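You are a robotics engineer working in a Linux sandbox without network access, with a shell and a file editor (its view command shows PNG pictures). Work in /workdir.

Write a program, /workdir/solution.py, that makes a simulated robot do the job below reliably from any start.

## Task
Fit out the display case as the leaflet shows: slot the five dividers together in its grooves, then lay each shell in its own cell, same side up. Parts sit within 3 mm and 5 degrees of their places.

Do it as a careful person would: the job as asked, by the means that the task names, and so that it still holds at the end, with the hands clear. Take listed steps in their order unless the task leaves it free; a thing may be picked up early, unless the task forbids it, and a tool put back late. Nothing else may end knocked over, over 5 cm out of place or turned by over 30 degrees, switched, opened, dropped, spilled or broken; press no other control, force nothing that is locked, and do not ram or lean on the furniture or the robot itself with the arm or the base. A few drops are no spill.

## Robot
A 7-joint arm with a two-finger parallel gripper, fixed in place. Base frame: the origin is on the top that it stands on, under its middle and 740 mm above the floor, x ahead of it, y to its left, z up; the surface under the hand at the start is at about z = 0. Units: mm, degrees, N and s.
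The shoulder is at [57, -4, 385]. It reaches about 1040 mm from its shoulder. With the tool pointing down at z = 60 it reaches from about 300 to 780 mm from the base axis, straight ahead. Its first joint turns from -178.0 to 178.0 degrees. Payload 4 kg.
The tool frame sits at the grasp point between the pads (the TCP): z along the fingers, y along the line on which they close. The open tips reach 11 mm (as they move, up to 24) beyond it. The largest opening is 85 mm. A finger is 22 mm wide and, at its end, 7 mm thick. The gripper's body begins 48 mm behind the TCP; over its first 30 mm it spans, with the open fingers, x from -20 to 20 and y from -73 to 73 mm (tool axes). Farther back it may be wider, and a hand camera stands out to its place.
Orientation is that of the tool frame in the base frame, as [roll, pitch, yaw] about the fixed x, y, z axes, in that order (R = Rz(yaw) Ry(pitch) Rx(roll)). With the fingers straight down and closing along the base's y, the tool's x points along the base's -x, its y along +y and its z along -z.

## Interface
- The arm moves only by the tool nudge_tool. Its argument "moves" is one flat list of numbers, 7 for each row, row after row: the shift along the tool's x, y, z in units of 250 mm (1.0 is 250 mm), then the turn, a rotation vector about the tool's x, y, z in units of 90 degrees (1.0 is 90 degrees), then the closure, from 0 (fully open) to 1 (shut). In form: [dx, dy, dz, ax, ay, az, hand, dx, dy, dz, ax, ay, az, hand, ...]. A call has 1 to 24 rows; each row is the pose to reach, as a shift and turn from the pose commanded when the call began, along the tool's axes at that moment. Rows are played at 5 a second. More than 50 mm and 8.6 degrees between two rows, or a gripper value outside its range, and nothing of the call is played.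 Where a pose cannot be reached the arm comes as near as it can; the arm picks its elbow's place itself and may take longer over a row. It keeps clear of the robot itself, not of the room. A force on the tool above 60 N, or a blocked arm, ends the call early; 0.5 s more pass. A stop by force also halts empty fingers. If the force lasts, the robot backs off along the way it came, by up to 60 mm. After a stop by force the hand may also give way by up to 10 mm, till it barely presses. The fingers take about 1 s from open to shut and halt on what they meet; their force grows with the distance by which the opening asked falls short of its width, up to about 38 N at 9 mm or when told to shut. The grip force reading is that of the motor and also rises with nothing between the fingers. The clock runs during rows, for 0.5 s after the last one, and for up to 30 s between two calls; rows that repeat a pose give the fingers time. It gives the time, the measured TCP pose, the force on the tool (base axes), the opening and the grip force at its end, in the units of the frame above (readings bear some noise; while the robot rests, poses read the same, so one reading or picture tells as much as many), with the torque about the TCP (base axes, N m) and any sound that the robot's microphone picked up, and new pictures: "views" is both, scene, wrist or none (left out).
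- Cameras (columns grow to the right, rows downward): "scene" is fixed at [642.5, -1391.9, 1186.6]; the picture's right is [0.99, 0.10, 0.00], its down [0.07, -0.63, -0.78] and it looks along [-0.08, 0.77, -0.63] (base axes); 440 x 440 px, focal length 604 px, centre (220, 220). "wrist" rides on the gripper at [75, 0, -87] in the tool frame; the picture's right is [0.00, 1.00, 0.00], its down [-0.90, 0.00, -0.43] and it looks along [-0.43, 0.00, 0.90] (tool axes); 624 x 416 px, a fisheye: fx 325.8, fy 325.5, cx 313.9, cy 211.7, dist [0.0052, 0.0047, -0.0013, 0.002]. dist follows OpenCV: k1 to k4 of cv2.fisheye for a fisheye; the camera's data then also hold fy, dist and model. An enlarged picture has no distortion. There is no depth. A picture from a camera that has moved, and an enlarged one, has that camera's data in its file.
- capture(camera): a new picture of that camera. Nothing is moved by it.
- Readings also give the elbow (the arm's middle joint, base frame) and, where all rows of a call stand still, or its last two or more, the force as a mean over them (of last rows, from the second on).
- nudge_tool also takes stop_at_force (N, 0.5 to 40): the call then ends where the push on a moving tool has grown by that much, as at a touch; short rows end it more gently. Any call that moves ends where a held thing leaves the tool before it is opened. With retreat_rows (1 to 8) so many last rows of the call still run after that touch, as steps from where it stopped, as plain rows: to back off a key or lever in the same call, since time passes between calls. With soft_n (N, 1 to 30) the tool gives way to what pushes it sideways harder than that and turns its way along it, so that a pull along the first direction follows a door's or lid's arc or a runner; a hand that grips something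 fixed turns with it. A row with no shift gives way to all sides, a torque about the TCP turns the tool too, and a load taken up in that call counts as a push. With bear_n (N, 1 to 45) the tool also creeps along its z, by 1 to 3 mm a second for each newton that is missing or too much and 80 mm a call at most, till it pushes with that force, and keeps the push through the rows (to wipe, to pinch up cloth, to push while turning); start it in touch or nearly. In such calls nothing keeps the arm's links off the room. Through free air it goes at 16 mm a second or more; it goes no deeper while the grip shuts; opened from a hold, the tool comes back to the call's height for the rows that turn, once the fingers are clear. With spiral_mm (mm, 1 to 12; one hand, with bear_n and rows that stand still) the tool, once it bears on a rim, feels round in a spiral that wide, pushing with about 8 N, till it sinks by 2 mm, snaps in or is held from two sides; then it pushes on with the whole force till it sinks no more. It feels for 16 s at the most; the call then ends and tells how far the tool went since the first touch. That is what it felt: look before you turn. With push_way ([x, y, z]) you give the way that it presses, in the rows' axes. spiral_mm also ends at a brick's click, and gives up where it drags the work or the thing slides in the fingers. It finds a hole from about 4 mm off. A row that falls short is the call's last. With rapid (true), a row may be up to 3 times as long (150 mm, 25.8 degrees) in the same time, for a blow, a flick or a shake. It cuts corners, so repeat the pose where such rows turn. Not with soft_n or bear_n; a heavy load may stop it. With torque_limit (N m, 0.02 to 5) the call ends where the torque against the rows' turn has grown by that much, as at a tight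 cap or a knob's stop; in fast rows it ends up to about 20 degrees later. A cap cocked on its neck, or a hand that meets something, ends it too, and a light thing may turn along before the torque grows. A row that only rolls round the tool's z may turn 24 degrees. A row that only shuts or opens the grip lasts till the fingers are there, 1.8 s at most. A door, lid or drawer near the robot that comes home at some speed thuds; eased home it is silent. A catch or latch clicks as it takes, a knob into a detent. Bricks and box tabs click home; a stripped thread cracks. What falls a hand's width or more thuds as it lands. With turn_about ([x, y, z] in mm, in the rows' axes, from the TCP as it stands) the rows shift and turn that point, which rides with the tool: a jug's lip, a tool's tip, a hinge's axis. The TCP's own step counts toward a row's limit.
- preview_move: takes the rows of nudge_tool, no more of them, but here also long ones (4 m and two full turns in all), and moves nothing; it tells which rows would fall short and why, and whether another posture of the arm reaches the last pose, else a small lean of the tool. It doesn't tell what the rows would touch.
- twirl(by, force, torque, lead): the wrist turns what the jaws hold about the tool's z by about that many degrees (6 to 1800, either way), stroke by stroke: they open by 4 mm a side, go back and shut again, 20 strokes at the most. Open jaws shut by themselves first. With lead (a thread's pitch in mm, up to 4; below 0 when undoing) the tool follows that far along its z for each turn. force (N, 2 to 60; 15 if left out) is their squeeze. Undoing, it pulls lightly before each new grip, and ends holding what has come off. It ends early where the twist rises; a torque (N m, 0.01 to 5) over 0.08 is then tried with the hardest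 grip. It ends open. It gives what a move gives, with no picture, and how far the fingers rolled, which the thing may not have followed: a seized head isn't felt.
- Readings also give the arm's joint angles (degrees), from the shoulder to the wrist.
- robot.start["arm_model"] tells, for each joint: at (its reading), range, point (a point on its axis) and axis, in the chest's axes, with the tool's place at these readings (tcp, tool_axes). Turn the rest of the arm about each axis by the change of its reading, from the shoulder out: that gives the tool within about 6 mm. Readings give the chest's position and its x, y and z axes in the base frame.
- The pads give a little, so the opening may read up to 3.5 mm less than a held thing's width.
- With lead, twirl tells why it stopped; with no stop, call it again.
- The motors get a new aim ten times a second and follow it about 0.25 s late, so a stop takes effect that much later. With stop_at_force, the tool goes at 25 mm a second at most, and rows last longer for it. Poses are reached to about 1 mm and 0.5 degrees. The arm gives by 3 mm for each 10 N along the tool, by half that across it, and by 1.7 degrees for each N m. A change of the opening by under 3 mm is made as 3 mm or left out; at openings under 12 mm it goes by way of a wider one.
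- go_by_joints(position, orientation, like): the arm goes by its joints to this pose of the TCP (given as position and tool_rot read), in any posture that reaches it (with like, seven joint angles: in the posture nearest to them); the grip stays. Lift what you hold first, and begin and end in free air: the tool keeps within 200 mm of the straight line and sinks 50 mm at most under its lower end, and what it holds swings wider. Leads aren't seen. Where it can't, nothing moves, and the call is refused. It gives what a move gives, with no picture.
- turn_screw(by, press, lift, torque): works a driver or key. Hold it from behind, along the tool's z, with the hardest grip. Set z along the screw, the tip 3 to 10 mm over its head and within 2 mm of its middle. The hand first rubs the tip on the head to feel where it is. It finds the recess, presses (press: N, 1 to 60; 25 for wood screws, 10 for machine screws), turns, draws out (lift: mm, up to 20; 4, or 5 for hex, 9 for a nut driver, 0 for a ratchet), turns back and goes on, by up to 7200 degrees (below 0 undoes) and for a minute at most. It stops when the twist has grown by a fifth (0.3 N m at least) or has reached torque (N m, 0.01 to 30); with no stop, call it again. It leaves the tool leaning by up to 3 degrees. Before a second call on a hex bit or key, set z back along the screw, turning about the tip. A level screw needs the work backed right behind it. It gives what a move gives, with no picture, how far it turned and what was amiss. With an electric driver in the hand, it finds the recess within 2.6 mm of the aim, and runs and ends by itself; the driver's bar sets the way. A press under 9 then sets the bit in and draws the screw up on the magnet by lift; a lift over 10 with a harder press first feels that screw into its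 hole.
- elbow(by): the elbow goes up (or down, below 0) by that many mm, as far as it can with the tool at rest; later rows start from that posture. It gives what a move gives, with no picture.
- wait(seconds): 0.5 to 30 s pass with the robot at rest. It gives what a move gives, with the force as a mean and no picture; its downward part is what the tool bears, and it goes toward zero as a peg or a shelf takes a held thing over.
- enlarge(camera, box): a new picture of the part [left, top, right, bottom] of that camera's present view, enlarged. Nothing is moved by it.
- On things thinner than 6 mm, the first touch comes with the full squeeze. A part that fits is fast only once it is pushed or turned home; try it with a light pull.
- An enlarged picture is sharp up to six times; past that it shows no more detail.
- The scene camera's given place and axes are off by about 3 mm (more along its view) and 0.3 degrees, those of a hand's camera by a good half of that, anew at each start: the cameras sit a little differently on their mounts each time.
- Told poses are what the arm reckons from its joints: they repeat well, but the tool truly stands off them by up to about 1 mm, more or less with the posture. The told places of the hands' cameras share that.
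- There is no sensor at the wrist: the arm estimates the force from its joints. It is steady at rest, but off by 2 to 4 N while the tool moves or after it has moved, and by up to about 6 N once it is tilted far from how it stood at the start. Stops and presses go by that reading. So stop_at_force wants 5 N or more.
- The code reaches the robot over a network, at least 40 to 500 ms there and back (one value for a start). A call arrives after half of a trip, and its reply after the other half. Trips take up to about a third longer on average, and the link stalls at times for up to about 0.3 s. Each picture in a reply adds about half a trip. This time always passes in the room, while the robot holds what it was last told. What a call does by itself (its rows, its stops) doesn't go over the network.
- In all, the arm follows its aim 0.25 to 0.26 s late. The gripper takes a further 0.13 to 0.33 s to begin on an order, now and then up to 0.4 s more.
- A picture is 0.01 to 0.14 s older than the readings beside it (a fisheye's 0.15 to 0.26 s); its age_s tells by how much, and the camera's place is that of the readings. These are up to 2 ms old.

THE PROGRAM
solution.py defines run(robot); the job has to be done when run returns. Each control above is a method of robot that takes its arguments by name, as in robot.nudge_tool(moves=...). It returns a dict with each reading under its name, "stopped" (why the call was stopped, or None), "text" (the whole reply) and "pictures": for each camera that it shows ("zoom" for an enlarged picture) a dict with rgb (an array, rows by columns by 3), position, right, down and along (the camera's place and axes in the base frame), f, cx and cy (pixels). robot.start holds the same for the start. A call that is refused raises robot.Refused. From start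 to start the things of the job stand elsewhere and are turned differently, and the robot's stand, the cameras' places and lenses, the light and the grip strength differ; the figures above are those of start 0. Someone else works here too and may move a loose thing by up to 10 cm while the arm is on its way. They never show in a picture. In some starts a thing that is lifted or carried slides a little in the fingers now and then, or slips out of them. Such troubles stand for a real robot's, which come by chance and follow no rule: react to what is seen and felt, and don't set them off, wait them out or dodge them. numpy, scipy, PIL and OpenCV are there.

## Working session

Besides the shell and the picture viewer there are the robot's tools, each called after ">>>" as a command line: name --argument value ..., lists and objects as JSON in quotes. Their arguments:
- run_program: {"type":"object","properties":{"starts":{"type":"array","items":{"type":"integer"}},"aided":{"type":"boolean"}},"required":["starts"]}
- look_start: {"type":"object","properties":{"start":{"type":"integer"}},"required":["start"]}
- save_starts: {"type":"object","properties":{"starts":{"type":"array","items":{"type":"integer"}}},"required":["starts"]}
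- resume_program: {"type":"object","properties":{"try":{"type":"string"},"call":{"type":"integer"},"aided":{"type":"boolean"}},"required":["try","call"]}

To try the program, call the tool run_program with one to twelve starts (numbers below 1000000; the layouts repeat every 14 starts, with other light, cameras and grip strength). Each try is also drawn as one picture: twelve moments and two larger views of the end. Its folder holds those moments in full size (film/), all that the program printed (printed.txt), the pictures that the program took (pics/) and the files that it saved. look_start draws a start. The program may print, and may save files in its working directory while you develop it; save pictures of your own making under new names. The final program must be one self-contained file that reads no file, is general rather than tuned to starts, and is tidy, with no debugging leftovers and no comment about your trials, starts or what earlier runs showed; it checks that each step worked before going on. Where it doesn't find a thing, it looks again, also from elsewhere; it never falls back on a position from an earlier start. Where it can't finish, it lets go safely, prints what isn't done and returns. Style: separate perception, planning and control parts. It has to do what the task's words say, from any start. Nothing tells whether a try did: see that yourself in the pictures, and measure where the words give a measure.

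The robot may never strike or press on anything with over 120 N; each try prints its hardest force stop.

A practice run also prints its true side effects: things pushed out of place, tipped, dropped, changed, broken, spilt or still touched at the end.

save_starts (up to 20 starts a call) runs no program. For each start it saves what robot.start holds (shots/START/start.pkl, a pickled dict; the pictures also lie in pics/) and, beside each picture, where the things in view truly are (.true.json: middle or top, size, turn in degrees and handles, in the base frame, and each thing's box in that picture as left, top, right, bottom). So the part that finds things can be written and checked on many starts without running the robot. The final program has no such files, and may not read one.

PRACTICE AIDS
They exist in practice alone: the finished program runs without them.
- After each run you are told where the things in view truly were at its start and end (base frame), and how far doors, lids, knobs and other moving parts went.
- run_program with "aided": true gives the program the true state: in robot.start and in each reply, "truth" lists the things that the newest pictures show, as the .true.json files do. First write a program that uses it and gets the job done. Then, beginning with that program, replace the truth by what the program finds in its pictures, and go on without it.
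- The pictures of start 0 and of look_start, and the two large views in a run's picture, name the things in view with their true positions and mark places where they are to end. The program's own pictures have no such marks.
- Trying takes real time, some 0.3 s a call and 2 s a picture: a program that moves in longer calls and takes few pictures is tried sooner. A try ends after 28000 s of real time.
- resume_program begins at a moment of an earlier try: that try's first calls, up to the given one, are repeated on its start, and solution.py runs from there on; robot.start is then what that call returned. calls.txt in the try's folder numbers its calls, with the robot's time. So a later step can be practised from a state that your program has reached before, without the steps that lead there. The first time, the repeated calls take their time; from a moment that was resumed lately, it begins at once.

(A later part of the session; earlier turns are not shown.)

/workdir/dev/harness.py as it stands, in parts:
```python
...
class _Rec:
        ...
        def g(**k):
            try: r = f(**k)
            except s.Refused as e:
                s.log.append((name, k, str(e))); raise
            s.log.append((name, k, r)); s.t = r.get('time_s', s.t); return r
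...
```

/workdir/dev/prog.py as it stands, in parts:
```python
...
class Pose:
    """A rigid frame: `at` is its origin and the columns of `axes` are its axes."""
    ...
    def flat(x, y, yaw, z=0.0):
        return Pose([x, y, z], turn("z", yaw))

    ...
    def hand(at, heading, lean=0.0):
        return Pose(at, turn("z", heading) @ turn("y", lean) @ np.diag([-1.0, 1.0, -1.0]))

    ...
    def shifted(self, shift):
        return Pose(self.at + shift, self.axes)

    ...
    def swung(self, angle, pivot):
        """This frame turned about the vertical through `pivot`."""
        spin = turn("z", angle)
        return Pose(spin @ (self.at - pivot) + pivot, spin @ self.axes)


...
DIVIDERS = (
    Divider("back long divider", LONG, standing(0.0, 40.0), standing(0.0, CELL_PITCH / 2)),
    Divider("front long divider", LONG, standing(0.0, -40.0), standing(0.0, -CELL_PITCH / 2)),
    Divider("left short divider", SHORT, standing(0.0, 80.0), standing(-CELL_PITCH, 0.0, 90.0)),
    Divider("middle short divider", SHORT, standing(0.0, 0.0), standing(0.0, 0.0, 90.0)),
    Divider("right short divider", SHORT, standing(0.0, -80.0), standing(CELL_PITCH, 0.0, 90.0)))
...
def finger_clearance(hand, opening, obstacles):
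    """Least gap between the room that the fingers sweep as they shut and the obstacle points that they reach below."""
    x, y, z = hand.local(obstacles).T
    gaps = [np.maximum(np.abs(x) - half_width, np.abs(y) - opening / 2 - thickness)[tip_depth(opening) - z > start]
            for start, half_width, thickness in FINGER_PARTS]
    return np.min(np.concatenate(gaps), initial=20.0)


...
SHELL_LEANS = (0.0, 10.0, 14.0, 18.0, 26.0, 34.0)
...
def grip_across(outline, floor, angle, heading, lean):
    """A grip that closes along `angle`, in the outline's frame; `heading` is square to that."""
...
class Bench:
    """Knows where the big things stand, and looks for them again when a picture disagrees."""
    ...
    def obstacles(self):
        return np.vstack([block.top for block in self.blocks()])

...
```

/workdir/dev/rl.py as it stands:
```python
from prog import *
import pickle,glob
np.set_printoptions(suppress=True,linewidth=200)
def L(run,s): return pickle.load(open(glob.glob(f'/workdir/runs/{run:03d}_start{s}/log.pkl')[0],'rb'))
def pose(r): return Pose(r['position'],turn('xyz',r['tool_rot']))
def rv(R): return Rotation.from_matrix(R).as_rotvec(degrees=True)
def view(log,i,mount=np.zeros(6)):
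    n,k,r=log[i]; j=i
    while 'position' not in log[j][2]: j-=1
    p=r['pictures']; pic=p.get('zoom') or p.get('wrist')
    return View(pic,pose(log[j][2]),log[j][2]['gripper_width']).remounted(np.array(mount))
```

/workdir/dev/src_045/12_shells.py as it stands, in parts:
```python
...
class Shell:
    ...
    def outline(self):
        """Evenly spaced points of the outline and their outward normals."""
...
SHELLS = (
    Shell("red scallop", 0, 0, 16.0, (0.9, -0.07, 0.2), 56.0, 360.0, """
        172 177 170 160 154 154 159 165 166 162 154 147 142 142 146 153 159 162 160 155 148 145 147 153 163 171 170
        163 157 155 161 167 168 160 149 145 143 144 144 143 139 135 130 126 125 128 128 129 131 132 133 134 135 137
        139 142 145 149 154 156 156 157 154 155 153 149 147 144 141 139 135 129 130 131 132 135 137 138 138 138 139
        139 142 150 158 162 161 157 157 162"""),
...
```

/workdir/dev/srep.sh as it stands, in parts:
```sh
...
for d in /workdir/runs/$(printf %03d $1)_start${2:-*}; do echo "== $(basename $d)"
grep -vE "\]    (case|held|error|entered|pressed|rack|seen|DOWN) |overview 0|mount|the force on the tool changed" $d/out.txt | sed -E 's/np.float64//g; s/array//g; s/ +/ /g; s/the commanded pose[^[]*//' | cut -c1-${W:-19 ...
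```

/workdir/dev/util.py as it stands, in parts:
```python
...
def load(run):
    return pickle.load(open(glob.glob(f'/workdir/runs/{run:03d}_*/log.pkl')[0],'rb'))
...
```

View /workdir/pics/m.png

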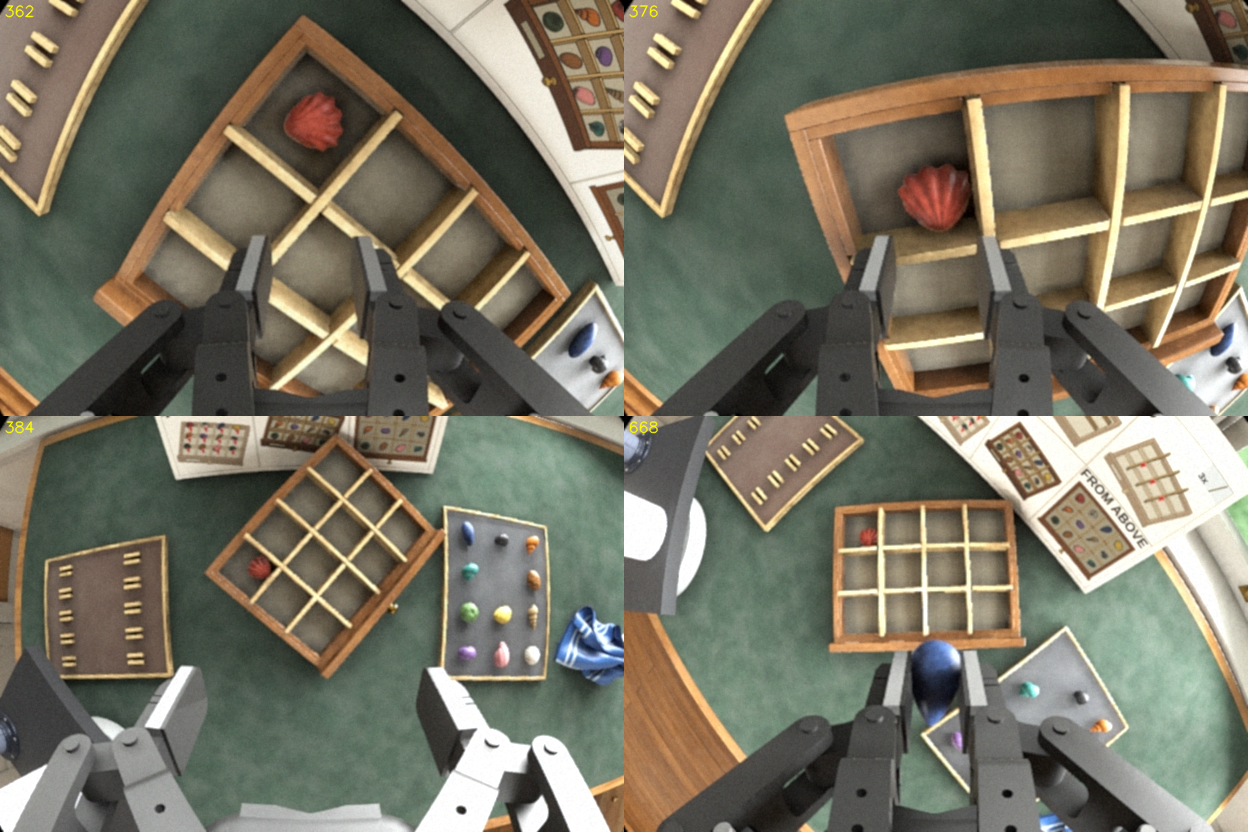

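```bash
cd /workdir/dev; cat > q16.py <<'E'
from rl import *
log=L(46,588)
for j in range(354,378):
    n,k,r=log[j]
    if 'position' in r: print(j,n,round(r['time_s'],1),np.round(r['position'],1),round(pose(r).heading,1),r['wrist_force'],r['ft_torque'],r['gripper_width'],r['gripper_force'], round((1-k['moves'][-1])*85.2,1) if 'moves' in k else '', (r['stopped'] or '')[:40], r.get('sound',''))
    for t in r.get('truth',[]):
        if 'case' in t['name'] and n=='capture': print('   ',j,{a:b for a,b in t.items() if a not in('name','box','size','handles')})
E
python3 q16.py
```

```text
    354 {'centre': [472.0, -66.0, 20.0], 'yaw': -46.0, 'tilt': 0, 'foot_top_z': [0.0, 40.0]}
355 nudge_tool 569.8 [464.1  52.8  60. ] -266.4 [1.4, 1.4, 0.4] [-0.11, 0.1, 0.18] 30.8 36.9 22.3  
356 nudge_tool 571.7 [463.2  52.3  35.1] -266.5 [-0.8, -1.5, 3.0] [0.15, -0.11, 0.24] 30.8 36.6 22.3  
357 nudge_tool 573.8 [463.2  52.2  35.1] -266.4 [0.3, -0.3, -1.2] [0.13, -0.09, 0.22] 33.2 0.1 33.3  
358 nudge_tool 575.6 [463.   53.1  79.4] -266.4 [0.6, 1.1, -1.7] [-0.1, -0.1, 0.07] 33.2 0.1 33.3  
361 nudge_tool 581.9 [457.5  -5.8  91.3] -96.0 [0.9, 2.0, -0.9] [-0.11, 0.03, 0.02] 33.2 0.1 33.3  
    362 {'centre': [472.0, -66.0, 20.0], 'yaw': -46.0, 'tilt': 0, 'foot_top_z': [0.0, 40.0]}
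364 nudge_tool 584.8 [457.4  -5.7  91.2] -96.1 [1.0, 2.1, -0.9] [-0.13, 0.05, 0.03] 33.2 0.1 33.3  
365 nudge_tool 590.4 [462.6  51.9  60.2] -266.4 [0.8, 2.1, -0.1] [-0.2, 0.16, 0.22] 33.2 0.2 33.3  
366 nudge_tool 591.4 [463.   51.9  60. ] -266.3 [0.8, 2.0, -0.1] [-0.19, 0.19, 0.28] 33.2 0.0 33.3  
367 nudge_tool 593.3 [462.9  52.1  34.4] -266.3 [1.1, 2.4, 0.5] [-0.19, 0.13, 0.14] 33.2 0.0 33.3  
368 nudge_tool 595.4 [463.   52.2  34.7] -266.3 [1.1, 2.4, 0.8] [-0.19, 0.14, 0.14] 30.8 39.2 22.3  
369 nudge_tool 597.1 [462.4  53.7  38.6] -256.7 [1.7, 0.9, -1.3] [-0.19, 0.19, 0.12] 30.8 38.9 22.3  
370 nudge_tool 598.1 [462.6  53.5  34.7] -256.7 [-0.4, 1.0, 1.9] [-0.24, -0.06, 0.04] 30.8 39.2 22.3  
371 nudge_tool 599.5 [462.8  53.6  34.6] -257.1 [0.0, 1.5, 1.8] [-0.29, -0.16, -0.02] 32.4 0.0 33.3  
372 nudge_tool 601.4 [462.   53.6  77.8] -257.0 [0.7, 1.4, -6.0] [-0.24, 0.15, -0.32] 32.7 0.1 33.3  
375 nudge_tool 607.7 [458.1  -5.1  91.4] -96.2 [1.9, 3.7, 0.0] [-0.48, 0.29, 0.24] 33.2 0.0 33.3  
    376 {'centre': [545.0, -40.0, 43.0], 'yaw': 4.0, 'tilt': 14, 'foot_top_z': [-4.0, 90.0]}
377 nudge_tool 609.3 [457.5  -5.1  99.6] -96.2 [2.5, 3.3, -0.8] [-0.4, 0.22, 0.21] 33.2 0.1 33.3  
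```

```bash
cd /workdir/dev; cat ../src/12_shells.py | cut -c1-130 | head -60; cat ../runs/03[4-8]*/out.txt ../runs/04[56]*/out.txt | grep "   grip " | awk '{print $5,$6,$7,$8}' | sort | uniq -c | awk '$1>3' | tr '\n' ';' | sed 's/  */ /g'; cat > q17.py <<'E'
from rl import *
b=Bench(None); b.case=Pose.flat(477.3,-75.3,-42.1); b.rack=Pose.flat(240,187,-39.6); b.tray=Pose.flat(677,-256,-45); b.racked=set(); b.seated=set(DIVIDERS)
obs=b.obstacles()
print()
for sh in SHELLS:
    goal=b.case*sh.cell; print(sh.name,sh.grip)
    for tw in (0,6,-6,12,-12):
        a=sh.grip+tw; row=[]
        for lean in SHELL_LEANS:
            gs=[grip_across(sh.outline[0],-sh.height/2,a,a+s,l) for s in (-90,90) for l in (lean,-lean)]
            row.append(max(finger_clearance(goal*g.hand,g.width+2,obs) for g in gs))
        if tw==0 and row[0]>2.5: print('   ',np.round(row,1)); break
        print('   ',tw,round(gs[0].width,1),np.round(row,1))
E
python3 q17.py
```

```text
# ---------------------------------------------------------------------------------------------
# The shells as the leaflet shows them
# ---------------------------------------------------------------------------------------------

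@dataclass(frozen=True)
class Shell:
    """A shell's frame lies level at half its height; in its cell, that frame is square with the case.

    `tones` are against those of the felt. `grip` is the direction in which the jaws hold it steadily.
    `period` is the turn after which it looks the same. `radii` is its outline in tenths of a mm.
    """
    name: str
    column: int
    row: int
    height: float
    tones: tuple
    grip: float
    period: float
    radii: str

    @property
    def cell(self):
        return Pose([CELL_PITCH * (self.column - 1.5), CELL_PITCH * (1 - self.row), self.level])

    @property
    def level(self):
        return FLOOR + self.height / 2

    @cached_property
    def outline(self):
        """Evenly spaced points of the outline and their outward normals."""
        radii = np.array(self.radii.split(), float) / 10.0
        angles = np.linspace(0.0, 2 * np.pi, len(radii), endpoint=False)
        corners = radii * np.exp(1j * angles)
        run = np.cumsum(np.abs(corners - np.roll(corners, 1)))
        points = np.interp(np.linspace(0.0, run[-1], 180, endpoint=False), run, corners, period=run[-1])
        normals = -1j * (np.roll(points, -1) - np.roll(points, 1))
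        return [np.column_stack([c.real, c.imag, np.zeros(len(c))]) for c in (points, normals / np.abs(normals))]


SHELLS = (
    Shell("red scallop", 0, 0, 16.0, (0.9, -0.07, 0.2), 56.0, 360.0, """
        172 177 170 160 154 154 159 165 166 162 154 147 142 142 146 153 159 162 160 155 148 145 147 153 163 171 170
        163 157 155 161 167 168 160 149 145 143 144 144 143 139 135 130 126 125 128 128 129 131 132 133 134 135 137
        139 142 145 149 154 156 156 157 154 155 153 149 147 144 141 139 135 129 130 131 132 135 137 138 138 138 139
        139 142 150 158 162 161 157 157 162"""),
    Shell("white cockle", 1, 0, 22.0, (0.16, 0.05, 0.95), 145.0, 360.0, """
        143 150 151 145 142 147 152 149 141 140 146 150 146 138 138 145 149 146 138 137 145 150 146 139 139 147 149
        143 138 141 146 143 137 135 137 140 137 133 130 131 133 133 131 128 128 130 132 133 132 132 134 136 138 140
        142 143 145 147 148 149 149 149 149 148 147 145 144 142 140 139 138 137 136 134 133 133 135 136 134 133 133
        136 140 140 137 137 142 147 146 141"""),
    Shell("blue mussel", 2, 0, 17.0, (-0.06, 0.47, 0.1), 152.0, 360.0, """
        121 126 132 139 145 152 160 167 174 180 185 190 194 196 198 199 199 198 195 192 187 181 175 167 158 149 142
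        135 129 123 117 113 109 106 103 100 98 96 95 93 93 92 92 92 93 94 96 98 101 104 107 112 117 124 132 141 151
        163 177 190 197 193 182 168 156 145 136 128 122 116 111 108 104 102 99 98 96 95 95 95 95 95 96 98 100 103
        105 109 112 117"""),
    Shell("yellow clam", 3, 0, 17.0, (0.28, -0.63, 0.7), 58.0, 360.0, """
        168 163 161 155 152 149 144 141 140 136 133 133 132 129 128 130 131 130 130 132 135 136 137 142 145 147 152
 54 clam -212 0 25.8; 54 cockle -125 0 27.9; 70 conch -133 0 25.1; 15 cowrie -138 18 25.0; 29 cowrie -144 14 25.9; 5 cowrie -150 10 27.0; 52 mussel -118 0 20.7; 38 periwinkle -175 0 21.3; 17 periwinkle -175 10 21.3; 53 scallop -220 0 31.3; 54 snail -179 0 20.2; 53 turban -162 0 21.4; 5 turret -133 0 16.5; 51 turret -133 10 16.5; 55 urchin -138 0 29.4; 34 whelk -145 10 20.1; 17 whelk -145 14 20.1;
red scallop 56.0
    0 31.4 [-0.5 -1.  -1.5 -1.8 -2.4 -2.9]
    6 31.8 [-1.3 -2.  -2.  -2.5 -2.9 -3.4]
    -6 31.3 [ 0.7 -0.4 -0.6 -1.2 -1.9 -2.5]
    12 31.8 [-1.7 -2.3 -2.6 -2.8 -3.3 -3.7]
    -12 31.5 [ 1.   0.4 -0.1 -0.6 -1.4 -2.1]
white cockle 145.0
    0 27.9 [ 0.4 -0.1 -0.6 -1.2 -2.2 -2.9]
    6 27.7 [-0.1 -0.5 -1.  -1.5 -2.3 -2.9]
    -6 27.8 [ 1.4  0.5  0.  -0.5 -1.8 -2.5]
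    12 27.8 [-1.1 -0.7 -1.1 -1.4 -2.2 -2.7]
    -12 27.7 [ 1.8  1.1  0.6 -0.1 -1.3 -2.2]
blue mussel 152.0
    0 20.7 [ 1.5  1.9  1.5  1.   0.3 -0.4]
    6 21.1 [ 0.8  1.6  1.8  1.4  0.7 -0.1]
    -6 20.8 [ 2.5  1.7  1.3  1.  -0.  -1.1]
    12 21.6 [0.3 0.8 1.1 1.4 1.4 0.8]
    -12 21.1 [ 3.1  2.1  1.5  0.9 -0.2 -1. ]
yellow clam 58.0
    0 25.8 [ 1.2  0.4 -0.1 -0.3 -1.  -1.6]
    6 25.8 [ 0.7 -0.1 -0.4 -0.6 -1.  -1.6]
    -6 26.0 [ 1.8  0.9  0.4 -0.1 -0.8 -1.7]
    12 25.9 [ 0.2 -0.4 -0.6 -0.9 -1.3 -1.6]
    -12 26.3 [ 2.5  1.5  0.8  0.2 -0.8 -2. ]
orange whelk 125.0
    0 20.1 [1.1 2.3 2.8 2.6 1.7 0.6]
    6 20.5 [2.1 3.5 3.3 2.7 1.4 0.3]
    -6 21.8 [ 0.5  1.7  1.8  1.6  0.7 -0.3]
    12 21.0 [2.9 3.1 2.5 2.4 1.4 0.4]
    -12 23.8 [-0.1  0.7  0.8  0.4 -0.4 -1. ]
violet snail 91.0
    [3.1 3.1 3.1 3.1 3.2 3.2]
cream turret 137.0
    [ 3.7  3.   2.3  1.6  0.6 -0.4]
black periwinkle 95.0
    0 21.3 [0.4 0.7 0.8 0.9 0.9 1. ]
    6 22.0 [-0.   0.5  0.7  0.8  1.1  1.3]
    -6 21.4 [1.  1.  1.1 1.1 1.1 1.1]
    12 22.7 [-0.1  0.7  0.8  1.1  0.5 -0. ]
    -12 21.5 [0.6 1.  1.1 1.3 1.4 1.5]
green urchin 132.0
    0 29.4 [ 1.3  0.6  0.1 -0.4 -1.2 -1.9]
    6 29.5 [ 1.3  0.5  0.3 -0.4 -1.1 -1.7]
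    -6 29.5 [ 0.5 -0.3 -0.9 -1.  -1.7 -2.3]
    12 29.5 [ 0.5 -0.2 -0.5 -1.1 -1.7 -2.3]
    -12 29.5 [-0.1 -1.1 -1.3 -1.6 -2.1 -2.6]
tiger cowrie 150.0
    0 23.8 [ 1.2  0.6  0.1 -0.4 -1.  -1.8]
    6 24.1 [ 0.5  0.4  0.  -0.4 -1.  -1.6]
    -6 24.0 [ 1.7  0.9  0.3 -0.3 -0.9 -2. ]
    12 24.6 [ 0.1  0.3  0.  -0.3 -0.8 -1.3]
    -12 24.3 [ 2.7  1.4  0.7  0.2 -0.6 -2. ]
pink conch 137.0
    [ 2.5  1.3  0.8  0.3 -1.  -1.9]
teal turban 108.0
    0 21.4 [0.1 0.8 1.  1.3 1.6 1. ]
    6 22.4 [0.  0.9 1.3 1.7 1.6 0.1]
    -6 22.2 [0.5 0.9 1.1 1.3 1.5 1.6]
    12 23.4 [ 0.3  1.3  1.8  1.6  0.9 -0.5]
    -12 22.8 [1.1 1.4 1.5 1.6 1.7 1.7]
```

```bash
cd /workdir/dev; cat > q18.py <<'E'
from rl import *
import re,sys,collections
S=collections.defaultdict(list)
for d in sys.argv[1:]:
    log=pickle.load(open(d+'/log.pkl','rb')); name=None
    for l in open(d+'/out.txt'):
        m=re.search(r'   (?:fit|grip) \w+ (\w+)',l)
        if m: name=m.group(1)
        m=re.match(r'\[(\d+) .*placed',l)
        if m:
            i=int(m.group(1)); k,r=log[i+1][1:]; r2=log[i+2][2]
            if 'moves' in k and len(k['moves'])==21: S[name].append((round((1-k['moves'][-1])*85.2-r['gripper_width'],1),r2['wrist_force'][2]))
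for n,v in S.items(): print(n,' '.join(f'{a}/{b}' for a,b in v))
E
python3 q18.py ../runs/046_start*; for n in scallop cockle mussel clam whelk snail turret periwinkle urchin cowrie conch turban; do cat ../runs/03[4-8]*/out.txt | grep "SHELL" | grep " $n " | sed -E 's/.*\] ([-0-9.]+)$/\1/' | awk -v n=$n '{c++; if($1>2.2||$1<-2.2) b++; if($1>5||$1<-5) d++} END{printf "%s %d/%d/%d; ", n, c,b,d}'; done
```

```text
scallop 0.5/0.3 0.5/1.6 0.1/-1.7 0.9/-6.0 0.4/0.2 -0.4/-3.1
cockle 0.4/1.9 0.4/2.1 -0.1/-1.1 0.2/-1.3 0.2/-1.8
mussel -0.4/0.0 0.3/0.8 -0.2/0.8 -0.1/-0.8 -0.1/-1.1 0.1/-0.9
clam -0.2/0.9 0.3/0.1 -0.9/-0.9 -0.4/-1.0 0.4/-1.9 -0.4/-1.8 0.1/-3.6
whelk 0.3/0.1 0.3/-1.4 -0.6/-1.7 -0.6/-2.6
snail -0.4/0.4 0.1/0.3 -0.4/-1.1 -0.5/-2.3 -0.5/-1.4
turret -0.1/1.3 0.2/0.9 0.3/-1.1 0.2/-1.6 -0.6/0.9 0.7/-2.5
urchin -0.2/1.2 -0.8/-0.1 -0.3/-1.0 -0.3/-1.5 0.2/-0.7 0.6/-1.5
cowrie -0.2/1.2 0.5/0.7 0.0/-0.9 0.5/-0.3 0.4/-1.9 -0.2/-1.7
conch -0.3/0.3 -0.8/-1.2 0.6/-0.2 0.6/-0.4 -0.4/-1.0 0.6/1.2 -0.8/-0.8 -0.8/0.3 0.6/0.0 0.6/-0.1 -0.4/-1.2 -0.4/-1.4 -0.4/-0.7 -0.4/-2.3 -0.4/-1.1 -0.4/-1.1 0.6/-1.7 -0.4/-1.0 0.6/-0.9 -0.4/-2.6 -0.4/-2.2 0.1/-2.2
turban -0.2/2.4 0.2/-1.0 0.2/-0.7 -0.7/-2.2 0.1/-2.2
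periwinkle 0.1/-0.6 0.2/-1.4 -0.5/-2.5
scallop 98/4/1; cockle 100/1/1; mussel 101/3/1; clam 99/0/0; whelk 111/5/0; snail 96/0/0; turret 108/1/0; periwinkle 98/1/0; urchin 114/20/4; cowrie 117/14/5; conch 107/1/0; turban 101/1/1; 
```

```bash
cd /workdir/dev; show(){ awk -F'[][ ]' -v a=$2 -v b=$3 '$2>=a && $2<=b' ../runs/046_start$1/out.txt | sed 's/the commanded pose.*one//' | cut -c1-170 | grep -v "  case\|  rack\|overview"; echo; }; show 589 528 556; show 590 590 632; show 590 772 812; show 589 395 410;  show 589 615 690
```

```text
[530 669s]    fit blue mussel [537.9 -38.5] -40.7 0.66 0.95
[530 669s] SHELL blue mussel [ 0.3 -1.3] 0.1
[534 674s]    fit yellow clam [ 652.6 -280.2] 8.8 0.78 1.0
[536 676s]    grip yellow clam -212 0 25.8
[540 683s]    gripped -8.5 [1.1 0.1 0.5] [ 0.1  0.3 -0.3] [-23.5  70.6   4.9  54.3  -5.7  55.2   5.2]
[540 683s] yellow clam: the fingers missed it
[552 695s]    fit yellow clam [ 661.2 -289.7] -159.3 0.0 0.39

[592 892s]    fit orange whelk [282.  305.4] -3.6 0.69 0.9
[592 892s] SHELL orange whelk [1.  0.5] -1.3
[596 898s]    fit violet snail [594.6 200.8] 5.3 0.8 1.0
[598 901s]    grip violet snail -179 0 20.2
[602 908s]    gripped -9.0 [-0.2 -1.5 -1.2] [ 0.1 -0.1 -0.4] [ 24.5  61.5   7.5  78.7 -10.1  40.4  -6.8]
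[602 908s] violet snail: the fingers missed it
[614 923s]    fit violet snail [602.8 210.5] 19.3 0.07 0.3
[621 933s]   search [595. 201.  19.] conch 0.79 urchin 0.73 clam 0.65 snail 0.65 turban 0.56 periwinkle 0.26 turret 0.25 cowrie 0.19 cockle 0.15 whelk 0.13 scallop 0.12 m
[625 940s]    fit violet snail [620.6 217. ] -4.1 0.8 1.0
[627 942s]    grip violet snail -179 0 20.2
[631 950s]    gripped -0.1 [-0.1 -2.4 -1.2] [-0.5  0.2  0.6] [ 20.9  64.2   0.1  70.8  -0.4  44.9 -23.9]

[775 1156s]    fit violet snail [342.3 303.4] -0.7 0.65 1.0
[775 1156s] SHELL violet snail [0.2 0.4] 1.5
[779 1163s]    fit cream turret [723.1 262.8] 40.0 0.83 1.0
[781 1166s]    grip cream turret -133 10 16.5
[785 1175s]    gripped -0.7 [-0.8 -2.2 -0.8] [-0.1  0.5  0.2] [15.6 76.8 -5.7 40.  -4.6 60.1 72.3]
[786 1177s]   STOP stopped in row 5: the held thing left the tool;  [720.3 260.   82. ] [720.9 259.8  82. ] [15.5 72.7 -5.9 40.8 -4.3 63.3 71.6]
[786 1177s] cream turret: the arm stopped on its way
[798 1191s]    trace cream turret [739.3 265.8] 0.84 0.86 10.6
[802 1193s]    fit cream turret [739.9 261.9] 32.9 0.59 0.74
[802 1193s]    side cream turret [0.69 0.77] 0.74
[802 1193s] SIDE cream turret 739.2206981160035 265.8328434161754 16.5 False
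[802 1193s] TRUE 117
[804 1196s]    roll grip 80 -26 16.8
[808 1207s]    gripped -4.9 [-1.3 -2.9 -0.5] [ 1.  -0.2  2.5] [ 15.9  75.   13.9  50.  -47.7  54.3 -84.8]
[809 1208s]   STOP stopped in row 2: the held thing left the tool;  [737.  259.8  55.5] [737.3 260.4  81.8] [ 16.   73.5  14.3  50.3 -47.1  55.8 -85.9]
[809 1208s] cream turret: the arm stopped on its way

[395 516s]    trace blue mussel [ 361.1 -270.8] 0.87 0.79 12.7
[399 517s]    fit blue mussel [ 359.8 -271.6] 3.0 0.56 0.66
[399 517s] SIDE blue mussel 361.236634250149 -270.57941425031447 8.5 False
[399 517s] TRUE 88
[403 518s]    roll grip -35 -26 38.3
[407 526s]    gripped -4.3 [2.3 2.1 7.1] [-0.  -0.3  2.6] [-30.9  59.4  19.7 139.4  24.7 -47.4 160.6]
[408 527s]   STOP stopped in row 3: the held thing left the tool;  [ 356.9 -268.8   52.4] [ 356.8 -268.3   72.3] [-28.8  55.4  23.  140.4  29.1 -45.1 156.5]
[408 527s] blue mussel: the arm stopped on its way

[616 769s]    trace orange whelk [ 707.6 -143.4] 0.91 0.65 12.1
[620 770s]    fit orange whelk [ 711.6 -141.9] 155.9 0.4 0.69
[620 770s]    side orange whelk [0.16 0.11] 0.69
[620 770s] SIDE orange whelk 708.1549379121482 -143.9705082886407 18.0 False
[620 770s] TRUE 121
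[622 772s]    roll grip -85 -26 32.2
[626 781s]    gripped 1.8 [-0.1  2.7  2.8] [0.8 1.2 1.2] [-1.1 71.3 -1.7 59.2 35.4 52.7 72.9]
[627 782s]   STOP stopped in row 2: the held thing left the tool;  [ 707.8 -138.4   54.7] [ 707.4 -138.8   80.9] [-1.3 69.4 -2.  60.1 35.3 53.4 73.5]
[627 782s] orange whelk: the arm stopped on its way
[639 794s]    trace orange whelk [ 703.2 -147.9] 0.89 0.73 11.2
[643 795s]    fit orange whelk [ 706.6 -144.4] -177.6 0.35 0.57
[643 795s] SIDE orange whelk 703.5369885028992 -148.06276128079617 18.0 False
[643 795s] TRUE 97
[645 797s]    roll grip -38 -26 31.9
[650 809s]    gripped 1.7 [2.5 2.  4.3] [0.5 0.3 3.2] [-10.2  62.   -6.1  86.6  67.4  19.5  88.7]
[651 810s]   STOP stopped in row 5: the held thing left the tool;  [ 698.9 -144.4   80.9] [ 699.4 -144.8   80.9] [-13.6  57.8 -11.7  87.2  63.3  24.5  95.3]
[651 810s] orange whelk: the arm stopped on its way
[663 822s]    trace orange whelk [ 673.2 -134. ] 0.9 0.77 11.4
[667 823s]    fit orange whelk [ 673.7 -137.7] 30.6 0.32 0.58
[667 823s] SIDE orange whelk 672.9353298693977 -134.2611943376652 18.0 False
[667 823s] TRUE 92
[669 825s]    roll grip -210 -14 32.7
[673 832s]    gripped -7.4 [ 1.4 -0.1 -0.2] [ 0.3 -0.5  0.3] [-12.7  79.6   7.   33.8 -10.7  80.6 -12.1]
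[673 832s] orange whelk: the fingers missed it
[685 844s]    trace orange whelk [ 676.2 -112.1] 0.44 0.0 7.2
```

```bash
cd /workdir/dev; cat ../runs/04[56]*/out.txt | grep -E "   side |TRUE" | awk '/side/{s=$5" "$6" "$7" "$8" "$9; next} {if(s!="") printf "%s T%s; ", s, $4; s=""}'; echo; echo; for n in scallop cockle mussel clam whelk snail turret periwinkle urchin cowrie conch turban; do cat ../runs/04[56]*/out.txt | grep -B1 "   grip " | grep "   fit " | grep " $n " | awk '{print $NF}' | sort -n | head -6 | tr '\n' ' ' | sed "s/^/$n: /"; done; cat > q19.py <<'E'
from rl import *
b=Bench(None); b.case=Pose.flat(477.3,-75.3,-42.1); b.rack=Pose.flat(240,187,-39.6); b.tray=Pose.flat(677,-256,-45); b.racked=set(); b.seated=set(DIVIDERS)
obs=b.obstacles(); print()
G={'clam':(-212,0),'cockle':(-125,0),'conch':(-133,0),'cowrie':(-144,14),'mussel':(-118,0),'periwinkle':(-175,0),'scallop':(-220,0),'turban':(-162,0),'urchin':(-138,0),'whelk':(-145,14)}
for sh in SHELLS:
    n=sh.name.split()[1]
    if n not in G: continue
    for h,l in [G[n]]+([(-138,18)] if n=='cowrie' else []):
        goal=b.case*sh.cell; o=obs[np.linalg.norm(obs-goal.at,axis=1)<60]
        g=grip_across(sh.outline[0],-sh.height/2,h+90,h,l); hand=goal*g.hand
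        print(n,[round(max(finger_clearance(hand.swung(a,hand.at).shifted([x,y,0]),g.width+2,o) for x,y in product(np.linspace(-2,2,9),repeat=2)),1) for a in (-16,-12,-8,-4,0,4,8,12,16)])
E
python3 q19.py | sed 's/np.float64//g; s/[()]//g'
```

```text
scallop [0.89 0.97] 1.0  T0; turret [0.71 0.8 ] 0.77 T117; clam [0.86 0.83] 1.0  T0; periwinkle [0.14 0.11] 0.68  T75; periwinkle [0.14 0.09] 0.77  T75; periwinkle [0.13 0.09] 0.77  T75; periwinkle [0.18 0.12] 0.69  T75; periwinkle [0.16 0.11] 0.72  T75; periwinkle [0.17 0.11] 0.69  T75; clam [0.95 0.92] 1.0  T0; turret [0.52 0.55] 0.76  T88; scallop [0.84 0.95] 1.0  T0; mussel [0.23 0.25] 1.0  T165; mussel [0.72 0.6 ] 1.0 T0; cowrie [0.13 0.14] 0.68  T90; cowrie [0.19 0.1 ] 0.73 T162; cockle [1. 1.] 1.0  T0; cockle [0.73 0.92] 0.94  T11; periwinkle [0.26 0.18] 0.75  T122; cowrie [0.17 0.1 ] 0.79 T155; mussel [0.32 0.39] 0.79  T85; mussel [0.57 0.5 ] 0.7 T88; mussel [0.59 0.45] 1.0  T0; whelk [0.16 0.11] 0.69  T121; cowrie [0.33 0.09] 0.84  T67; cowrie [0.1 0.13] 0.98  T132; cowrie [0.78 0.73] 1.0  T0; whelk [0.37 0.51] 0.68  T97; whelk [0.33 0.48] 0.69  T97; whelk [0.34 0.47] 0.68  T97; whelk [0.32 0.46] 0.7  T97; whelk [0.35 0.48] 0.68  T97; cockle [0.26 0.63] 0.78  T136; cockle [0.17 0.2 ] 0.87 T172; cockle [0.29 0.42] 0.88  T172; cockle [0.84 0.88] 1.0  T0; snail [0.55 0.53] 1.0  T0; turret [0.69 0.77] 0.74  T117; turret [0.65 0.73] 0.74  T117; turret [0.68 0.78] 0.76  T117; turret [0.66 0.76] 0.78  T117; urchin [0.21 0.34] 1.0  T180; urchin [0.67 0.7 ] 1.0 T0; 

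scallop: 1.0 1.0 1.0 1.0 1.0 1.0 cockle: 0.98 0.99 0.99 0.99 1.0 1.0 mussel: 0.91 0.99 1.0 1.0 1.0 1.0 clam: 1.0 1.0 1.0 1.0 1.0 1.0 whelk: 0.83 0.98 0.98 0.98 0.98 0.98 snail: 0.72 0.73 1.0 1.0 1.0 1.0 turret: 0.69 0.71 0.74 0.97 1.0 1.0 periwinkle: 0.84 0.86 0.87 0.87 0.88 0.89 urchin: 0.98 1.0 1.0 1.0 1.0 1.0 cowrie: 1.0 1.0 1.0 1.0 1.0 1.0 conch: 0.99 1.0 1.0 1.0 1.0 1.0 turban: 0.83 0.96 0.96 0.97 0.99 0.99 
scallop [-0.2, 0.4, 1.0, 1.5, 0.7, 0.1, -0.5, -0.9, -1.3]
cockle [1.6, 2.1, 2.0, 1.3, 0.9, 0.4, -0.1, -0.4, -0.6]
mussel [4.0, 3.5, 3.0, 2.8, 2.4, 2.1, 2.1, 2.0, 2.1]
clam [2.5, 2.7, 2.3, 1.7, 1.2, 0.9, 0.5, 0.3, 0.3]
whelk [2.3, 2.2, 2.4, 2.7, 3.0, 3.3, 3.9, 4.1, 3.7]
periwinkle [2.0, 2.2, 2.6, 2.9, 2.4, 2.1, 1.9, 1.8, 1.9]
urchin [-0.6, -0.1, 0.3, 0.9, 1.6, 2.0, 1.3, 0.6, 0.2]
cowrie [0.3, 0.6, 1.0, 1.2, 1.7, 2.1, 2.4, 1.8, 1.2]
cowrie [1.0, 1.3, 1.7, 2.2, 2.1, 1.9, 1.2, 0.7, 0.2]
conch [1.3, 1.8, 2.3, 2.8, 2.7, 2.1, 1.6, 1.2, 0.8]
turban [2.8, 2.3, 2.0, 1.8, 1.8, 1.9, 2.1, 2.4, 2.7]
```

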